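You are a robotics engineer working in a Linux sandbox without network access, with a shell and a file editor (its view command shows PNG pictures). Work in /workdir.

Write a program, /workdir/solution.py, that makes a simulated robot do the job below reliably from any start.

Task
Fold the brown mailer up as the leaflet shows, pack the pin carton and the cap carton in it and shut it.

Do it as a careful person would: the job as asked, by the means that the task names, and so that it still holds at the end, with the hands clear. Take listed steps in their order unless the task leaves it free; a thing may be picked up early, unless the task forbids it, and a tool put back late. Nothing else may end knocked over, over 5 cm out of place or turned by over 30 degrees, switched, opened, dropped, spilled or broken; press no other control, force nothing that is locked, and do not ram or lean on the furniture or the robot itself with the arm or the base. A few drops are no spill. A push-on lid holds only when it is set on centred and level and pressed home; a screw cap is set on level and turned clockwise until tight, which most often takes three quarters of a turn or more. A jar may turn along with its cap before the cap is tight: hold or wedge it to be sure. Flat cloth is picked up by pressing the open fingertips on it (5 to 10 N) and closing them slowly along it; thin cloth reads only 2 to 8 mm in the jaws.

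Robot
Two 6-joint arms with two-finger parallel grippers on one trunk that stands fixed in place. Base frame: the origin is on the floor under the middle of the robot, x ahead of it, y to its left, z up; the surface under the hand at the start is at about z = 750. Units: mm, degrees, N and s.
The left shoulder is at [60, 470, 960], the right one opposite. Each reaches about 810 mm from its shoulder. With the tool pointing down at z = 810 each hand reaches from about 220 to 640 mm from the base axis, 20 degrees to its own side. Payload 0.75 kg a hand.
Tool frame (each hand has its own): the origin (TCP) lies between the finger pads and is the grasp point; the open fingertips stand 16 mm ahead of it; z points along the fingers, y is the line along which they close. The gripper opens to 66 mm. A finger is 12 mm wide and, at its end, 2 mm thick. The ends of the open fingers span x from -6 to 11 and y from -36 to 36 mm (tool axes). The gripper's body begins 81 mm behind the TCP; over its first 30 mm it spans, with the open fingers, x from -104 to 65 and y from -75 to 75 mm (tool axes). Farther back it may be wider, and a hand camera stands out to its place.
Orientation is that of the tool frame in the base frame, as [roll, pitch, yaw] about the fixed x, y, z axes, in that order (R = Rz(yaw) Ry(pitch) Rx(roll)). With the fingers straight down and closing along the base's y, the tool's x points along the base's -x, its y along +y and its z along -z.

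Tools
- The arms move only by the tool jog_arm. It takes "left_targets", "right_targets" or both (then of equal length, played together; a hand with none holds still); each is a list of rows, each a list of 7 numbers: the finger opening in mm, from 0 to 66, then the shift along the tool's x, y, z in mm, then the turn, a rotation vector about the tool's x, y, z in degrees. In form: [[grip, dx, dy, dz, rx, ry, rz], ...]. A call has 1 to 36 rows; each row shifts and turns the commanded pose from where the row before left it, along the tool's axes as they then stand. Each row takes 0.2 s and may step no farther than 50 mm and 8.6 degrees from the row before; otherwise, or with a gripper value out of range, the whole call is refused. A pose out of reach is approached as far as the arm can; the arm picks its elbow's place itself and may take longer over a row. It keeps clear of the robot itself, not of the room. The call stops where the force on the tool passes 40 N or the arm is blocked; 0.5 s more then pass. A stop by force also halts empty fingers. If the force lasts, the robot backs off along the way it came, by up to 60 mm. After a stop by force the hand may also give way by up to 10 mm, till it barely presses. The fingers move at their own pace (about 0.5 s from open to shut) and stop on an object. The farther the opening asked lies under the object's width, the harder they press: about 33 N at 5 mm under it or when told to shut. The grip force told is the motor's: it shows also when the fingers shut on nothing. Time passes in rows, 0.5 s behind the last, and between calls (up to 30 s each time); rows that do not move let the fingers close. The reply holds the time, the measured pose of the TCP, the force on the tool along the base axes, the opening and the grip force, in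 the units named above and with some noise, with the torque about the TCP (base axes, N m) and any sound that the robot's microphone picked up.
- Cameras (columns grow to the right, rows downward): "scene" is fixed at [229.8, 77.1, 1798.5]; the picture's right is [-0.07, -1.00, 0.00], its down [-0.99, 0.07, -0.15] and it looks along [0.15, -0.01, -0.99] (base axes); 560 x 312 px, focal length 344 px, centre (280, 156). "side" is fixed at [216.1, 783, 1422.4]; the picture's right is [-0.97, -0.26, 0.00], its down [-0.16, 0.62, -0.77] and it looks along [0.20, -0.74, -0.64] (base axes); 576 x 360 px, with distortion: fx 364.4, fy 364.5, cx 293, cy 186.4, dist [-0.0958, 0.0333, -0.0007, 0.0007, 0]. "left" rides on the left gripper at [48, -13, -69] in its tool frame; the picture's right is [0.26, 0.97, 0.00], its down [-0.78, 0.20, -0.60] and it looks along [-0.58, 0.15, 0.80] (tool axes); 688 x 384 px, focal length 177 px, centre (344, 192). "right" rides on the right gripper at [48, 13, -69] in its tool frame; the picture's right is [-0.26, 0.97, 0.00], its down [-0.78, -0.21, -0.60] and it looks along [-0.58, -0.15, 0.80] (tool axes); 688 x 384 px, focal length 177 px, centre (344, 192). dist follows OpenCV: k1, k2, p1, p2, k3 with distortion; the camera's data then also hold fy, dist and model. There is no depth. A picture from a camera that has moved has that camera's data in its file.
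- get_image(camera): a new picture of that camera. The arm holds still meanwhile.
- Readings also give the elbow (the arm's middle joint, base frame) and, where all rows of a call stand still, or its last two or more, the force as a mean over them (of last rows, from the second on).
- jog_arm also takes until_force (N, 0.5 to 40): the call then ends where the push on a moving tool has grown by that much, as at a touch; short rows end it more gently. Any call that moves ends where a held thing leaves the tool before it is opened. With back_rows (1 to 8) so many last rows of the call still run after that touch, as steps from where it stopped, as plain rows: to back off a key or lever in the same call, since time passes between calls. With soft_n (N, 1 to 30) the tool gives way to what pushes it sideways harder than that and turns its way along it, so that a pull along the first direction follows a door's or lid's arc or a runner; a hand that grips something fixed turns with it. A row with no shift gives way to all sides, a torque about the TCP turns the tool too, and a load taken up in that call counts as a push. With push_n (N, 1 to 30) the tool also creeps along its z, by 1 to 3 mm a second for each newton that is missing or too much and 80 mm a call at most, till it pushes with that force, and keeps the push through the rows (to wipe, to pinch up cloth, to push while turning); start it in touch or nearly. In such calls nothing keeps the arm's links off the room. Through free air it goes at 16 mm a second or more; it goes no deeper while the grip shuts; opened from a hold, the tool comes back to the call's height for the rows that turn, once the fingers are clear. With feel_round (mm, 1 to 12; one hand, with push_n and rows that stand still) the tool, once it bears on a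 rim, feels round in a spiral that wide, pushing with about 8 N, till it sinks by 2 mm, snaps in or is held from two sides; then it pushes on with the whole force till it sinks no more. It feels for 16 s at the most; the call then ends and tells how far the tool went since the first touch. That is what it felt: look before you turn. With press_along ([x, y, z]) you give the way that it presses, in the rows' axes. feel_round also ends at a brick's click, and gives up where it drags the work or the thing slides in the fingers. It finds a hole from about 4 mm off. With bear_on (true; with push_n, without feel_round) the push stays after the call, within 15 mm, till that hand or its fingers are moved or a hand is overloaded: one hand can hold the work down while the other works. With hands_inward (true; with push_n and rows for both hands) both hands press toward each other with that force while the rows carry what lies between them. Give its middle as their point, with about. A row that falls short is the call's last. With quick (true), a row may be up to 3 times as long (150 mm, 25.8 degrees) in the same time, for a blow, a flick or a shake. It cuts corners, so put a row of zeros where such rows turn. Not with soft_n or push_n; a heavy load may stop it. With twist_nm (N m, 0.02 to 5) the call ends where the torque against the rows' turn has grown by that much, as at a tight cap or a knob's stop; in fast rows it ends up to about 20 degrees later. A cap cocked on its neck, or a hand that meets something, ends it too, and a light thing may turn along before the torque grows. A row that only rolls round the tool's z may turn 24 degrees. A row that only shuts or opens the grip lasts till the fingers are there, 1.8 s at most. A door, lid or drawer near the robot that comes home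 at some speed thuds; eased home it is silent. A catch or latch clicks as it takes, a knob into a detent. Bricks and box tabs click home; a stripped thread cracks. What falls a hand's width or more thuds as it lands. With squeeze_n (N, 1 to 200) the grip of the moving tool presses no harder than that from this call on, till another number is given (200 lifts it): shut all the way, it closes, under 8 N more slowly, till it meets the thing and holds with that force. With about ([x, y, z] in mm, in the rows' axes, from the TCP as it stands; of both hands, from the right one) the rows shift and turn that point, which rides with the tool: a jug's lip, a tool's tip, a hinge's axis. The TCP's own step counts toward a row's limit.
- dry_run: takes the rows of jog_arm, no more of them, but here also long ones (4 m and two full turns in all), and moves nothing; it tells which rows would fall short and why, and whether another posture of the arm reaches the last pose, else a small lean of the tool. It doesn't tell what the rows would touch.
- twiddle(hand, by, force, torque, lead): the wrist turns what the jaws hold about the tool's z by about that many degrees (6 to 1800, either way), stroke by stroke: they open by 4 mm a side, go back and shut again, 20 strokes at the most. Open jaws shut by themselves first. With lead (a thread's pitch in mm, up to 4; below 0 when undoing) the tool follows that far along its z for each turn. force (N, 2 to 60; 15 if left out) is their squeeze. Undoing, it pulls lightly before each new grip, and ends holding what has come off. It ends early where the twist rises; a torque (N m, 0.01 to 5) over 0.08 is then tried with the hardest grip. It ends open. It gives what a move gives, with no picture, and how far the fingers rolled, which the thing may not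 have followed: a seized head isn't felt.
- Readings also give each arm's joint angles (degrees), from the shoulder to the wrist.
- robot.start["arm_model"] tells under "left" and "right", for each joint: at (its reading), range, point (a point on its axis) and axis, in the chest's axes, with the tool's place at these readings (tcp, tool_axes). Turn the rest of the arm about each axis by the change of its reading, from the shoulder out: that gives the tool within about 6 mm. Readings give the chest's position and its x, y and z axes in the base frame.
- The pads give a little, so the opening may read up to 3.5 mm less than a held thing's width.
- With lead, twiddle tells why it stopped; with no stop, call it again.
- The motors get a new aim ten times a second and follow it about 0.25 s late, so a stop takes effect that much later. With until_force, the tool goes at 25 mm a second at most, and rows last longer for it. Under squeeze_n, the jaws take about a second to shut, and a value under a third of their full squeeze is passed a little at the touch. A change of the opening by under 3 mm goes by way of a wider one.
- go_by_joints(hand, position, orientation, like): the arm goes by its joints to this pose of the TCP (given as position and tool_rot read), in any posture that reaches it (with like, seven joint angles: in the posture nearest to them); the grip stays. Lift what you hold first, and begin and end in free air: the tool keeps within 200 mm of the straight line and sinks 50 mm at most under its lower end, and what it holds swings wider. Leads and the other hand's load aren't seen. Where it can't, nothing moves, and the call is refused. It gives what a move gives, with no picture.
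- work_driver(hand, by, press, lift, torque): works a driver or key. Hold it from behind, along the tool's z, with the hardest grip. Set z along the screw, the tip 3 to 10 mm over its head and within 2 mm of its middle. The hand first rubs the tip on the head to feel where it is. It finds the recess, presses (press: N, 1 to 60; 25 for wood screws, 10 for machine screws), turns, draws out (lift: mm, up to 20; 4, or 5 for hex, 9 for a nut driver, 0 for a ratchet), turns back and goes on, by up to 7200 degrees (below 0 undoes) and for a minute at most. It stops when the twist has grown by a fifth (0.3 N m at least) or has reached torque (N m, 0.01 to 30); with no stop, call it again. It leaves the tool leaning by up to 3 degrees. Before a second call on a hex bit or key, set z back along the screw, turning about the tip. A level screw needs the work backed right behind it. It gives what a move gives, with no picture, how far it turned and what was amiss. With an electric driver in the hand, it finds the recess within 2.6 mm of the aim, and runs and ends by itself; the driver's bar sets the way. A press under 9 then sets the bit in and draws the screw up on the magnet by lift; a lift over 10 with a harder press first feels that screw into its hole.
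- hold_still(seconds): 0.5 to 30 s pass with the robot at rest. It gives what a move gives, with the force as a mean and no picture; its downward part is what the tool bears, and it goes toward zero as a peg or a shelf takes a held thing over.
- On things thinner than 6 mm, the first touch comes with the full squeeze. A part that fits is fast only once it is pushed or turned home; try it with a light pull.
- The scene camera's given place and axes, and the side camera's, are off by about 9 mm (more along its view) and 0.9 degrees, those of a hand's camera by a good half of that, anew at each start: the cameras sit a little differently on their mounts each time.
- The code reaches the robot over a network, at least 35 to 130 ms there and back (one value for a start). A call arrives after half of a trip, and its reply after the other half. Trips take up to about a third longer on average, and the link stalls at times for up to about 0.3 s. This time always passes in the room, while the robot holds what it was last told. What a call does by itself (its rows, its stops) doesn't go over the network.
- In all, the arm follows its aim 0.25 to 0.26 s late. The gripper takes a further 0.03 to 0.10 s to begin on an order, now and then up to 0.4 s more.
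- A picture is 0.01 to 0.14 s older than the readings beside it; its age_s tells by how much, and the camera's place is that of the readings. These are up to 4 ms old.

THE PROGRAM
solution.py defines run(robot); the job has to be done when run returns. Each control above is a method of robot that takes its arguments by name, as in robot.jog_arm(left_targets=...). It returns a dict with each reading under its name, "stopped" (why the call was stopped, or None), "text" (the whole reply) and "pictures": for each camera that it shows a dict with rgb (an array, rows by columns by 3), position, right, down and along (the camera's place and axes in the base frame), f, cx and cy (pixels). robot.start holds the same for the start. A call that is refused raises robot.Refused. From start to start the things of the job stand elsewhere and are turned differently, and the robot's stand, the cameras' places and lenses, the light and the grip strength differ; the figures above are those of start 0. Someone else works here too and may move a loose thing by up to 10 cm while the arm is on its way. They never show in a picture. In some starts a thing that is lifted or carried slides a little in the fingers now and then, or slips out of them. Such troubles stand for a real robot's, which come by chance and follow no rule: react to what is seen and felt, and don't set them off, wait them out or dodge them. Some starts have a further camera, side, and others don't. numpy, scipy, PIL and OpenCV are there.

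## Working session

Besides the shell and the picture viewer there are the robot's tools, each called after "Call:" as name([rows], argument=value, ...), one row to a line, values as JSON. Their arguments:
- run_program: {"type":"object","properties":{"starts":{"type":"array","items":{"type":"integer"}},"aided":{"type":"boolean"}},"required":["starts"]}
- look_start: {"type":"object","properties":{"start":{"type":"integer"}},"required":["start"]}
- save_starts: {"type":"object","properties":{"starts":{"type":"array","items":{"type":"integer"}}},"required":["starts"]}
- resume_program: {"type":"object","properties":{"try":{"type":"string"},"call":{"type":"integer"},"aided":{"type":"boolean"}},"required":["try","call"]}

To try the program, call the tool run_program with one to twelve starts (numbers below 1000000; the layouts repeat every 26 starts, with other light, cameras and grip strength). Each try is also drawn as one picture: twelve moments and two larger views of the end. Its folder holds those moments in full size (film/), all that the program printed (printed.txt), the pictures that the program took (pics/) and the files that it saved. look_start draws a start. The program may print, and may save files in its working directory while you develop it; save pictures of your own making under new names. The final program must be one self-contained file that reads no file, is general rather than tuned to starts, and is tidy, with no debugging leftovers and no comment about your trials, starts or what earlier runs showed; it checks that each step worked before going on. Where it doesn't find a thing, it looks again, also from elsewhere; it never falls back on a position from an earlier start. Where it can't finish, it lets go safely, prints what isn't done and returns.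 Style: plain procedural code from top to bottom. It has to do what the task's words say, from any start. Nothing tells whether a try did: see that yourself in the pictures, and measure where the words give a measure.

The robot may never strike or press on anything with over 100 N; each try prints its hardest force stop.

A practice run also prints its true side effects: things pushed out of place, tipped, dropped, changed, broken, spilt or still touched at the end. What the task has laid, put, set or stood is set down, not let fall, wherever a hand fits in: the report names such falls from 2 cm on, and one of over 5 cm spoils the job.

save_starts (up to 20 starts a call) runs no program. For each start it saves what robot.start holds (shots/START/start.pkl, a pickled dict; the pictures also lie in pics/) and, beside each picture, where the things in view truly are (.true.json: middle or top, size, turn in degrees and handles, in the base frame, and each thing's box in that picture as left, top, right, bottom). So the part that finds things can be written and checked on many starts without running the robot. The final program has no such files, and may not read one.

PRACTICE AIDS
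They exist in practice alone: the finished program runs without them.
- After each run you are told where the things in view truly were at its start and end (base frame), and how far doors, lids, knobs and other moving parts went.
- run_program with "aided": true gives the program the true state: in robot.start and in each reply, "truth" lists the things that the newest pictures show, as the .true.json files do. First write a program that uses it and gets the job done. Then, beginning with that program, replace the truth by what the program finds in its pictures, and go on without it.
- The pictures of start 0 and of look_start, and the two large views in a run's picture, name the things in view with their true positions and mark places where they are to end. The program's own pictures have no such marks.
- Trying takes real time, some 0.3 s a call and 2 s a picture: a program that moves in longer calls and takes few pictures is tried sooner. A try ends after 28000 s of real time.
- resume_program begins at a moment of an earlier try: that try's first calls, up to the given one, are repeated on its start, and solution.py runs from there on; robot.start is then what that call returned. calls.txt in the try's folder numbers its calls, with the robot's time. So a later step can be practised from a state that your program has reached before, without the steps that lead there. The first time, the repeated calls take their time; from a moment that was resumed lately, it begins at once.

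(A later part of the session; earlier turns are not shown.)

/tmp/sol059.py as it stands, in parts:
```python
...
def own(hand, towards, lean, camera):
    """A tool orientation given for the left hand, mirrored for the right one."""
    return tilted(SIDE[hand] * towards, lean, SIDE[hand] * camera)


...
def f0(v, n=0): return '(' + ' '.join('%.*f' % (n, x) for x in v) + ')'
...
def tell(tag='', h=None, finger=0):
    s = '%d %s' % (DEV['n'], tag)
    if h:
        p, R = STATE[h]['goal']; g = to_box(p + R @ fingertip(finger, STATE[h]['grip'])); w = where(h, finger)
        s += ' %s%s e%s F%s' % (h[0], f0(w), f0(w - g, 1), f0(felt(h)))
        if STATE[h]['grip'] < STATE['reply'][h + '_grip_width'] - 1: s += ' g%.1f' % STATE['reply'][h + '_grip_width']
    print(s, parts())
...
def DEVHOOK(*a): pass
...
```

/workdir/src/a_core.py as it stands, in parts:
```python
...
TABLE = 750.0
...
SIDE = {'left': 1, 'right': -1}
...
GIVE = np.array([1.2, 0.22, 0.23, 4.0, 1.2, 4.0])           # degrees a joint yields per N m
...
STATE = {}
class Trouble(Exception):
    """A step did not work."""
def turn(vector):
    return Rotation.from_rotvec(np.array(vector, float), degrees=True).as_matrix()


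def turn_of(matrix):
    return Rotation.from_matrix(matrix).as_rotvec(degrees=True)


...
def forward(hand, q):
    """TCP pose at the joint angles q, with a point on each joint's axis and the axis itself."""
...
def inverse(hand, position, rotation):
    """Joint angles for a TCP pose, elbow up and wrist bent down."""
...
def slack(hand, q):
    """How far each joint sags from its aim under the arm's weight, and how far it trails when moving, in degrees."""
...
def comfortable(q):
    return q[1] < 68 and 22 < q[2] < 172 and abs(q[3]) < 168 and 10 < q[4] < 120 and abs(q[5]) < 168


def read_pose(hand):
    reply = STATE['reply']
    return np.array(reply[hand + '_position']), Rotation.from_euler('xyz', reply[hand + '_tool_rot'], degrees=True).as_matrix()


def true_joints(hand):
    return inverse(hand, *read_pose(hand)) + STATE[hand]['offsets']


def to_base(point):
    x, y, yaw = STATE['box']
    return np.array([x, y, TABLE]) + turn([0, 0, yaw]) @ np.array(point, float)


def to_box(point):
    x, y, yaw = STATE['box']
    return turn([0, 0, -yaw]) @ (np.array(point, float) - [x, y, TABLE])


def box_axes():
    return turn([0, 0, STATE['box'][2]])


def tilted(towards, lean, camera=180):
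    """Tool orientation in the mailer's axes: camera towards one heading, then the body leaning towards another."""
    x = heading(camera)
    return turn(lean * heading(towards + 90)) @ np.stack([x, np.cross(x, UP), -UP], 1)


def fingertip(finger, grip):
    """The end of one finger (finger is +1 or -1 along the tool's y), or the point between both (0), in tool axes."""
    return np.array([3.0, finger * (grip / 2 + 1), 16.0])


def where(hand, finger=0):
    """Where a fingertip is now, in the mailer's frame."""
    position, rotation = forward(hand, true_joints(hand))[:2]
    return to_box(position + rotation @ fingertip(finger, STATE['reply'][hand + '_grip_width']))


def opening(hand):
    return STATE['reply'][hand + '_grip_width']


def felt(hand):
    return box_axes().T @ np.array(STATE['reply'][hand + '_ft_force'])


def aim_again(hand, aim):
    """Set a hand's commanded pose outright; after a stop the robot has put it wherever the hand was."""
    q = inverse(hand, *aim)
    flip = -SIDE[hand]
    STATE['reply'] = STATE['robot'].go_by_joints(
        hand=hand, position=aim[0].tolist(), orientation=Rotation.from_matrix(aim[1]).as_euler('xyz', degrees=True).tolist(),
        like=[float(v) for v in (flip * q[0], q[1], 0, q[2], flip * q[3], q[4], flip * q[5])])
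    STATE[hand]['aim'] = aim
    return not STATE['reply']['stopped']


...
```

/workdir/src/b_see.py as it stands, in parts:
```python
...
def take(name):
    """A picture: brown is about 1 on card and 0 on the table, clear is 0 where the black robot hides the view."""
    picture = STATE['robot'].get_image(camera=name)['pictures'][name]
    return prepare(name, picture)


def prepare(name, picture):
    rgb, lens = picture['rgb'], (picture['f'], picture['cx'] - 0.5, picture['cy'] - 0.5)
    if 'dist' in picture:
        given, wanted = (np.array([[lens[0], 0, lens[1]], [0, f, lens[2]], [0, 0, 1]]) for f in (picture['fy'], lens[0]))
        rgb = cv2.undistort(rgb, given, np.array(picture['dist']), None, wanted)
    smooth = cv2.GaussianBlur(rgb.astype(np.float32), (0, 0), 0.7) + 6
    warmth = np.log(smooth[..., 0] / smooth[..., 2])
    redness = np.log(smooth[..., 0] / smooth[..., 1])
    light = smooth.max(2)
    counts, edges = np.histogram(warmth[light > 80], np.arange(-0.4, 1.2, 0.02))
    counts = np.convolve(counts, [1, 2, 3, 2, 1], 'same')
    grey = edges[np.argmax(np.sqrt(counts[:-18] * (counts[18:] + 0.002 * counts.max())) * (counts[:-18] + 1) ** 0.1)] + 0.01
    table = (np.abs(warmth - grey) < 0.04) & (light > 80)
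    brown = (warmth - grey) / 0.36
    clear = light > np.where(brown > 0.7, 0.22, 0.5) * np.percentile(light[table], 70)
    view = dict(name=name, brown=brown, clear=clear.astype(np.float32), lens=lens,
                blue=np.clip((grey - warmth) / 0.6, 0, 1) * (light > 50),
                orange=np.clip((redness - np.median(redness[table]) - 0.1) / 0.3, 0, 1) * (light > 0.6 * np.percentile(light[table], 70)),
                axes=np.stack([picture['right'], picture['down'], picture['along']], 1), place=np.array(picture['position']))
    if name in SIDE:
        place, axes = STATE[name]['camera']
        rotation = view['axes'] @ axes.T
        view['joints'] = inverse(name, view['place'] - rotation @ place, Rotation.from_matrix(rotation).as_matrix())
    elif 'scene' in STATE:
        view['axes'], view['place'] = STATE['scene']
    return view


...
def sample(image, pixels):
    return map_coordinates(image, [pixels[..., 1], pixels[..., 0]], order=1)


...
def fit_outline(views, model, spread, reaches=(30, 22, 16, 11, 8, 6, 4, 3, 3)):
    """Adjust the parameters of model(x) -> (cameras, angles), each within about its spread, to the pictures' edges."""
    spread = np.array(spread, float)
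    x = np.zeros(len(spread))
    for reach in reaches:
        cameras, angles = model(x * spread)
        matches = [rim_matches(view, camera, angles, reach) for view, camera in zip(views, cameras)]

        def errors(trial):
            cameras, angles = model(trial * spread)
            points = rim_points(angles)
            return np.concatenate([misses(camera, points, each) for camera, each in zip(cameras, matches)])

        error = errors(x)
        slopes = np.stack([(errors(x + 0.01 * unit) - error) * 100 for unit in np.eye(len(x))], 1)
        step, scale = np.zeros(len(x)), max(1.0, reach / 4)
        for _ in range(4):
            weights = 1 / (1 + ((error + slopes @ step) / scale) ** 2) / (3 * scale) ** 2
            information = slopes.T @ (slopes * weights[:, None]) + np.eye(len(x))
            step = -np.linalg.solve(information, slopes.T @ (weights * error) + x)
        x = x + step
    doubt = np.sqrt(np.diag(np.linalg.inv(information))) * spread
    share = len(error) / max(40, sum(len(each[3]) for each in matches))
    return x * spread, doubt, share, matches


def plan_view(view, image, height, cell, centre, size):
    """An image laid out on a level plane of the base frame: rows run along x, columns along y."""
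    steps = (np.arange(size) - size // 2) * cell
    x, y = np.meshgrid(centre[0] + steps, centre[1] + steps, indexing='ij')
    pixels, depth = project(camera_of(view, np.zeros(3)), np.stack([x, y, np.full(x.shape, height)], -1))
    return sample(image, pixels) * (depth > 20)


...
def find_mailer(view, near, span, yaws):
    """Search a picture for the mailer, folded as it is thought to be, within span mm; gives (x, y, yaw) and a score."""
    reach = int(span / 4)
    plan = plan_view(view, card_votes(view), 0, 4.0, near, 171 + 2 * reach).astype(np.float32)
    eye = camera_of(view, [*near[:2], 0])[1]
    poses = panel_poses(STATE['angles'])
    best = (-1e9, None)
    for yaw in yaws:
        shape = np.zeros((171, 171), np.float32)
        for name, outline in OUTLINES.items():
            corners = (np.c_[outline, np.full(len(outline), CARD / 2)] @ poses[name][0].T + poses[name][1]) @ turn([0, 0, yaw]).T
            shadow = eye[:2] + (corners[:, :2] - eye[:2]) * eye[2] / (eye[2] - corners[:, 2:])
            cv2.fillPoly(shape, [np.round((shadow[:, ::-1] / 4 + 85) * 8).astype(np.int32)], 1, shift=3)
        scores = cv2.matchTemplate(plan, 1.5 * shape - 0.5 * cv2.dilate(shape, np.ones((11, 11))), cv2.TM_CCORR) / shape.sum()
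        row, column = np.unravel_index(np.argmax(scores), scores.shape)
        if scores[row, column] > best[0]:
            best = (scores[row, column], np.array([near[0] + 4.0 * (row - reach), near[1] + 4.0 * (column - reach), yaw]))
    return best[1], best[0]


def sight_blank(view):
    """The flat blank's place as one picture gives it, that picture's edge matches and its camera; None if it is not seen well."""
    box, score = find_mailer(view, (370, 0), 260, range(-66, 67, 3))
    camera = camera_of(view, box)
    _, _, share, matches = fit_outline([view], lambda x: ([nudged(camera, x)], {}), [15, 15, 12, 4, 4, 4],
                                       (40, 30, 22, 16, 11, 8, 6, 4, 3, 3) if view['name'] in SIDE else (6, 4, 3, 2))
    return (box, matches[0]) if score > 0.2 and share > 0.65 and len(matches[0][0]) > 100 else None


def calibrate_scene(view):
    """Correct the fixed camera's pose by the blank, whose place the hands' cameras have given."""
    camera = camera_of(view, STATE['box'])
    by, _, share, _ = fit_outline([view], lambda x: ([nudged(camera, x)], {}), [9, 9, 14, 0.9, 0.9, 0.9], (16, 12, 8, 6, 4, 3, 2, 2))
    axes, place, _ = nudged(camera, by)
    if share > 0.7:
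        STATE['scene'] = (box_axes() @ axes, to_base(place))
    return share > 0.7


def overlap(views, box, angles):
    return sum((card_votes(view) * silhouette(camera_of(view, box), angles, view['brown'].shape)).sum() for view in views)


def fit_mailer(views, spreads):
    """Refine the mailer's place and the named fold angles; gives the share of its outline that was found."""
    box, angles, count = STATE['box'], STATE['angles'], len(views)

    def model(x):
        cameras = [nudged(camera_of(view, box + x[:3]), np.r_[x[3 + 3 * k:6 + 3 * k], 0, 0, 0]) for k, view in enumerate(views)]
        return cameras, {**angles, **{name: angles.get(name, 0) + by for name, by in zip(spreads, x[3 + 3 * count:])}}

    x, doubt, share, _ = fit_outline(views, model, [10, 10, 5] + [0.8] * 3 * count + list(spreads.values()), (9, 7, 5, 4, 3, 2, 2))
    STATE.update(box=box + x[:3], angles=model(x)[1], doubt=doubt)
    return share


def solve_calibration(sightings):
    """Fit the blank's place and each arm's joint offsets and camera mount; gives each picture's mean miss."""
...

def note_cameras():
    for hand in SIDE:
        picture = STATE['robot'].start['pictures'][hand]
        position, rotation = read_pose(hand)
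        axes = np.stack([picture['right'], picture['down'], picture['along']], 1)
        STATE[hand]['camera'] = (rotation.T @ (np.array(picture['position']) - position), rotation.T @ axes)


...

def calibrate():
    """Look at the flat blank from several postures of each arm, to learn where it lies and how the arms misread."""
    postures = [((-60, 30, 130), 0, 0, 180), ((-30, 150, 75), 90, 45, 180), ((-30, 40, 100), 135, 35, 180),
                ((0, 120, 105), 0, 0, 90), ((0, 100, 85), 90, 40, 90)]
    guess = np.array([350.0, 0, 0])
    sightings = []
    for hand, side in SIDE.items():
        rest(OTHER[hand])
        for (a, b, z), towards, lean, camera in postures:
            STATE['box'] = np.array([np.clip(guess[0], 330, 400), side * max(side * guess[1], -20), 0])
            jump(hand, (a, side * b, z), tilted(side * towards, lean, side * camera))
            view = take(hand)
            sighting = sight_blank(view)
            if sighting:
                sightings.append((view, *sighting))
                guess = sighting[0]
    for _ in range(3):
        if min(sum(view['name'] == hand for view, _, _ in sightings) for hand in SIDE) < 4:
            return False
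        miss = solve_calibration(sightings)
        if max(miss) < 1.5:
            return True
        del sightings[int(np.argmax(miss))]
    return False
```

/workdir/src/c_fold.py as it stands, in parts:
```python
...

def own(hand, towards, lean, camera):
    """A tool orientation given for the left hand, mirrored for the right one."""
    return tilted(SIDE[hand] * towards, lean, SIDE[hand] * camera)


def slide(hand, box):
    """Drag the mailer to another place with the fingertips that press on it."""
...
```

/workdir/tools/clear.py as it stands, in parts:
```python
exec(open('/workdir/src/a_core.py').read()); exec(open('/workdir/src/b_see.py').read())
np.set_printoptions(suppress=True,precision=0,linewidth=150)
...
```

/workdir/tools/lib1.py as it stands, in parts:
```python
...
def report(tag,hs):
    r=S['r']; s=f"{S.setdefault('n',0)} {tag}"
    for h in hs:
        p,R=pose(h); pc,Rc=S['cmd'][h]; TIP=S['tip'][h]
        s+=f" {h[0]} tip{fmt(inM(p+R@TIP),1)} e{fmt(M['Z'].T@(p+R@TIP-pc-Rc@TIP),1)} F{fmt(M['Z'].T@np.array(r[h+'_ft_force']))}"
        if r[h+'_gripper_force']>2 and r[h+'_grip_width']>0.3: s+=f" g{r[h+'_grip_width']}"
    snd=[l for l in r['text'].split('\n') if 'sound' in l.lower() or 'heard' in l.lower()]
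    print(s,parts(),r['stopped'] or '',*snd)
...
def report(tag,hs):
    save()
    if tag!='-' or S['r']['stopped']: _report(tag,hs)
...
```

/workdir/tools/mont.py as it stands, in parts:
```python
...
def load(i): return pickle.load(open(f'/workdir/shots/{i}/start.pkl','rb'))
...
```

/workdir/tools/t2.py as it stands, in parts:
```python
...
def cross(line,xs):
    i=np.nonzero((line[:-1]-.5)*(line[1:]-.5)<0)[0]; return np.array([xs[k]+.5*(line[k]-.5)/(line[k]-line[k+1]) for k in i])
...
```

```bash
cd /workdir; cp -r src /tmp/src_ctx6; python3 - <<'E'
s=open('src/a_core.py').read()
old=s[s.index('def aim_again'):]
new='''def send(control, **arguments):
    try:
        reply = STATE['reply'] = getattr(STATE['robot'], control)(**arguments)
    except STATE['robot'].Refused as refusal:
        raise Trouble('%s was refused: %s' % (control, refusal))
    STATE['clicked'] |= 'heard: click' in reply['text']
    return reply


def require(condition, complaint):
    if not condition:
        raise Trouble(complaint)


def aim_again(hand, aim):
    """Set a hand's commanded pose outright; after a stop the robot has put it wherever the hand was."""
    q = inverse(hand, *aim)
    flip = -SIDE[hand]
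    return not send('go_by_joints', hand=hand, position=aim[0].tolist(),
                    orientation=Rotation.from_matrix(aim[1]).as_euler('xyz', degrees=True).tolist(),
                    like=[float(v) for v in (flip * q[0], q[1], 0, q[2], flip * q[3], q[4], flip * q[5])])['stopped']


def note_stop():
    """After a stop the robot aims at where its hands are."""
    for hand in SIDE:
        STATE[hand].update(aim=read_pose(hand), goal=forward(hand, true_joints(hand))[:2], push=np.zeros(3))


def play(paths):
    """Send one arm, or both together, through lists of (joint angles, finger opening)."""
    rows = {hand: [] for hand in paths}
    aims = [{hand: STATE[hand]['aim'] for hand in SIDE}]
    for stations in zip(*paths.values()):
        steps = {}
        for hand, (q, grip) in zip(paths, stations):
            position, rotation = forward(hand, q)[:2]
            steps[hand] = (grip, position - aims[-1][hand][0], turn_of(aims[-1][hand][1].T @ rotation))
        parts = 1 + int(max(max(np.linalg.norm(shift) / 48, np.linalg.norm(twist) / 8.4) for _, shift, twist in steps.values()))
        for _ in range(parts):
            aims.append(dict(aims[-1]))
            for hand, (grip, shift, twist) in steps.items():
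                position, rotation = aims[-1][hand]
                rows[hand].append([float(v) for v in (grip, *(rotation.T @ shift / parts), *(twist / parts))])
                aims[-1][hand] = (position + shift / parts, rotation @ turn(twist / parts))
    done = 0
    try:
        while done < len(aims) - 1:
            reply = send('jog_arm', **{hand + '_targets': rows[hand][done:done + 36] for hand in paths})
            if 'left the tool' in (reply['stopped'] or ''):
                require(not any(STATE[hand]['holds'] == 'carton' for hand in paths), 'a carton slipped out of the fingers')
                done += int(re.search(r'row (\\d+)', reply['stopped']).group(1))
                tell('lost', list(paths)[0])
                require(any(all(aim_again(hand, aims[done][hand]) for hand in SIDE) for _ in range(5)), 'the arms did not go on')
            else:
                require(not reply['stopped'], reply['stopped'])
                require('out of reach' not in reply['text'], 'a pose was out of reach')
                done += 36
    except Trouble:
        note_stop()
        raise
    for hand in paths:
        STATE[hand]['aim'] = aims[-1][hand]


def jump(hand, point, rotation, finger=0, grip=None):
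    """Go by the joints, through free air, to put a fingertip at a point of the mailer's frame."""
    arm = STATE[hand]
    grip = arm['grip'] if grip is None else grip
    rotation = box_axes() @ rotation
    position = to_base(point) - rotation @ fingertip(finger, grip)
    q = inverse(hand, position, rotation)
    DEVHOOK(hand, q, None)
    require(comfortable(q), 'the %s hand cannot reach there' % hand)
    first, last = inverse(hand, *arm['aim']), q - arm['offsets'] - slack(hand, q)[0]
    count = int(max(np.linalg.norm(position - arm['goal'][0]) / 40, np.linalg.norm(last - first) / 7.5)) + 2
    arm.update(goal=(position, rotation), grip=grip, push=np.zeros(3))
    play({hand: [(each, grip) for each in np.linspace(first, last, count + 1)[1:]]})


def way(point=None, rotation=None, grip=None, push=None):
    """A waypoint in the mailer's frame; what is left out stays as it was. push is the force to exert there."""
    return point, rotation, grip, push


def plan(hand, ways, finger=0, pace=20.0):
    """The path that leads a fingertip through the waypoints, pace mm a row, making up for the joints' sag, friction and give."""
    arm = STATE[hand]
    position, rotation = arm['goal']
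    grip, push = arm['grip'], arm['push']
    stations = []
    for point, new_rotation, new_grip, new_push in ways:
        start = position + rotation @ fingertip(finger, grip)
        shift = np.zeros(3) if point is None else to_base(point) - start
        twist = np.zeros(3) if new_rotation is None else turn_of(box_axes() @ new_rotation @ rotation.T)
        widen = 0 if new_grip is None else new_grip - grip
        more = np.zeros(3) if new_push is None else box_axes() @ np.array(new_push, float) - push
        count = int(np.ceil(max(np.linalg.norm(shift) / pace, np.linalg.norm(twist) / min(6, pace / 1.5),
                                np.linalg.norm(more) / 4, abs(widen) / (pace if finger else 30), 0.1)))
        for share in np.arange(1, count + 1) / count:
            turned = turn(share * twist) @ rotation
            tip = start + share * shift
            width = float(np.clip(grip + share * widen, 0, 66))
            stations.append((tip - turned @ fingertip(finger, width), turned, width, push + share * more, tip))
        position, rotation, grip, push = stations[-1][:4]
    DEVHOOK(hand, stations, finger)
    before = inverse(hand, *arm['goal']) if arm['push'].any() else true_joints(hand)
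    drive = np.zeros(6)
    path = []
    for position, rotation, grip, push, tip in stations:
        q = inverse(hand, position, rotation)
        require(comfortable(q), 'the %s hand cannot reach there' % hand)
        points, axes = forward(hand, q)[2:]
        drive = np.clip(drive + (q - before) / 0.12, -1, 1)
        sag, trail = slack(hand, q)
        settled = q - arm['offsets'] - sag + GIVE * (np.cross(tip - points, push) * axes).sum(1) / 1000
        path.append((settled + drive * trail, grip))
        before = q
    arm.update(goal=(position, rotation), grip=grip, push=push)
    return path + [path[-1], (settled, grip)]


def move(hand, ways, finger=0, pace=20.0):
    play({hand: plan(hand, ways, finger, pace)})


def lag(hand):
    """How far the fingertips are from where they were sent, in the mailer's axes."""
    position, rotation = STATE[hand]['goal']
    return where(hand) - to_box(position + rotation @ fingertip(0, 0))


def backwards(hand):
    return -box_axes().T @ STATE[hand]['goal'][1][:, 2]


def pause(seconds):
    send('hold_still', seconds=seconds)


def rest(hand):
    """Take a hand up and out to its own side, where it hides nothing."""
    point = np.array([300.0, 520 * SIDE[hand], TABLE + 230])
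    if np.linalg.norm(to_base(where(hand)) - point) > 50:
        jump(hand, to_box(point), box_axes().T @ tilted(0, 0))


def release(hand):
    """Open the fingers a little and draw them back along their own line."""
    STATE[hand]['holds'] = None
    move(hand, [way(push=np.zeros(3)), way(grip=min(66, opening(hand) + 26)), way(), way(where(hand) + 75 * backwards(hand)),
                way(where(hand) + 130 * backwards(hand))])


def wake(robot):
    STATE.clear()
    STATE.update(robot=robot, reply=robot.start, box=np.zeros(3), angles={}, clicked=False)
    for hand in SIDE:
        picture = robot.start['pictures'][hand]
        position, rotation = read_pose(hand)
        axes = np.stack([picture['right'], picture['down'], picture['along']], 1)
        STATE[hand] = dict(offsets=np.zeros(6), mount=np.zeros(6), aim=(position, rotation), goal=(position, rotation), grip=66.0,
                           push=np.zeros(3), holds=None,
                           camera=(rotation.T @ (np.array(picture['position']) - position), rotation.T @ axes))
'''
s=s.replace(old,new)
s=s.replace('''def to_base(point):
    x, y, yaw = STATE['box']
''','''def to_base(point, box=None):
    x, y, yaw = STATE['box'] if box is None else box
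''')
s=s.replace('''def fingertip(''','''def own(hand, towards, lean, camera):
    """A tool orientation given for the left hand, mirrored for the right one."""
    return tilted(SIDE[hand] * towards, lean, SIDE[hand] * camera)


def fingertip(''')
s=s.replace('''def felt(hand):
    return box_axes().T @ np.array(STATE['reply'][hand + '_ft_force'])


''','')
open('src/a_core.py','w').write(s)

s=open('src/b_see.py').read()
s=s.replace('''    picture = STATE['robot'].get_image(camera=name)['pictures'][name]
    return prepare(name, picture)
''','''    return prepare(name, send('get_image', camera=name)['pictures'][name])
''')
s=s.replace('''def plan_view(view, image, height, cell, centre, size):
    """An image laid out on a level plane of the base frame: rows run along x, columns along y."""
    steps = (np.arange(size) - size // 2) * cell
    x, y = np.meshgrid(centre[0] + steps, centre[1] + steps, indexing='ij')
''','''def plan_view(view, image, height, cell, centre, half):
    """An image laid out on a level plane of the base frame, half cells each way: rows run along x, columns along y."""
    x, y = np.mgrid[-half[0]:half[0] + 1, -half[1]:half[1] + 1] * cell + np.reshape(centre[:2], (2, 1, 1))
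''')
s=s.replace("    return sample(image, pixels) * (depth > 20)","    return (sample(image, pixels) * (depth > 20)).astype(np.float32)")
s=s.replace("near, 171 + 2 * reach).astype(np.float32)","near, (85 + reach, 85 + reach))")
s=s.replace("orange=np.clip((redness - np.median(redness[table]) - 0.1) / 0.3, 0, 1)","orange=np.clip((redness - np.median(redness[table]) - (0.25 if name in SIDE else 0.1)) / 0.3, 0, 1)\n               ")
old=s[s.index('def note_cameras'):]
new='''def calibrate():
    """Look at the flat blank from several postures of each arm, to learn where it lies and how arms and cameras misread."""
    postures = [((-60, 30, 130), 0, 0, 180), ((-30, 150, 75), 90, 45, 180), ((-30, 40, 100), 135, 35, 180),
                ((0, 120, 105), 0, 0, 90), ((0, 100, 85), 90, 40, 90)]
    for hand in SIDE:
        rest(hand)
    guess = (sight_blank(take('scene')) or [np.array([350.0, 0, 0])])[0]
    sightings = []
    for hand, side in SIDE.items():
        for (a, b, z), towards, lean, camera in postures:
            STATE['box'] = np.array([np.clip(guess[0], 330, 400), side * max(side * guess[1], -20), 0])
            jump(hand, (a, side * b, z), own(hand, towards, lean, camera), grip=66)
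            view = take(hand)
            sighting = sight_blank(view)
            if sighting:
                sightings.append((view, *sighting))
                guess = sighting[0]
        rest(hand)
    while True:
        require(all(sum(view['name'] == hand for view, _, _ in sightings) >= 4 for hand in SIDE), 'the blank was not seen well enough')
        miss = solve_calibration(sightings)
        tell('cal %s %s' % (f0(miss, 1), f0(STATE['box'], 1)))
        if max(miss) < 1.5:
            break
        del sightings[int(np.argmax(miss))]
    STATE.pop('scene', None)
    require(calibrate_scene(take('scene')), 'the fixed camera does not show the blank where the hands saw it')


def angle(name):
    return STATE['angles'].get(name, 0.0)


def choose(views, choices):
    """Of several sets of fold angles, adopt the one whose outline covers the card in the pictures best."""
    STATE['angles'] = max(({**STATE['angles'], **choice} for choice in choices), key=lambda each: overlap(views, STATE['box'], each))


def locate(hand=None, unsure=(), here=False):
    """Find the mailer anew, from above and with one hand's camera; unsure lists, for doubtful folds, how they may stand.

    Gives how far, in mm, it was from where it was thought to be."""
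    if hand and not here:
        jump(hand, (10, 225 * SIDE[hand], 200), own(hand, 90, 50, 90), grip=66)
    views = [take(name) for name in ('scene', hand) if name]
    before = STATE['box']
    for choices in unsure:
        choose(views, choices)
    found = find_mailer(views[0], before, 132, before[2] + np.arange(-45, 46, 3))[0]
    if overlap(views[:1], found, STATE['angles']) > 1.05 * overlap(views[:1], before, STATE['angles']):
        STATE['box'] = found
    spreads = {name: 4 for name in ('back wall', 'front wall') if angle(name) > 20}
    if angle('back wall') > 20:
        spreads.update({name: 3 for name in ('lid', 'tuck flap', 'left wing', 'right wing')})
    for _ in range(2 if unsure else 1):
        for choices in unsure:
            choose(views, choices)
            spreads.update({name: 10 for name in choices[0] if name in spreads})
        share = fit_mailer(views, spreads)
    report(views, share)
    require(share > 0.45, 'the mailer is not seen as it should be')
    return np.linalg.norm((STATE['box'] - before) * [1, 1, 2])


def one_of(name, *angles):
    return [{name: each} for each in angles]


def check_place():
    """A last look before a hand comes down on the mailer."""
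    require(locate() < 20, 'the mailer has moved')
'''
s=s.replace(old,new)
s=s.replace("STATE.update(box=box + x[:3], angles=model(x)[1], doubt=doubt)","STATE.update(box=box + x[:3], angles=model(x)[1])")
s=s.replace("    x, doubt, share, _ = fit_outline(views, model,","    x, share, _ = fit_outline(views, model,")
s=s.replace("    doubt = np.sqrt(np.diag(np.linalg.inv(information))) * spread\n","").replace("return x * spread, doubt, share, matches","return x * spread, share, matches")
s=s.replace("_, _, share, matches = fit_outline","_, share, matches = fit_outline").replace("by, _, share, _ = fit_outline","by, share, _ = fit_outline")
open('src/b_see.py','w').write(s)
E
grep -n "get_image" -A3 runs/056_start5/calls.txt | head; python3 -c "
import pickle
r,S=pickle.load(open('/workdir/runs/056_start5/p267_left.pkl','rb')); print(r.keys()); print(r['text'][:600])"
```

```text
3:3 2.8 s get_image
4-4 5.3 s go_by_joints
5:5 5.5 s get_image
6-6 8.8 s go_by_joints
7:7 8.9 s get_image
8-8 11.7 s go_by_joints
9:9 11.8 s get_image
10-10 14.1 s go_by_joints
11:11 14.2 s get_image
12-12 16.9 s go_by_joints
dict_keys(['stopped', 'text', 'taken', 'truth', 'pictures'])
taken
```

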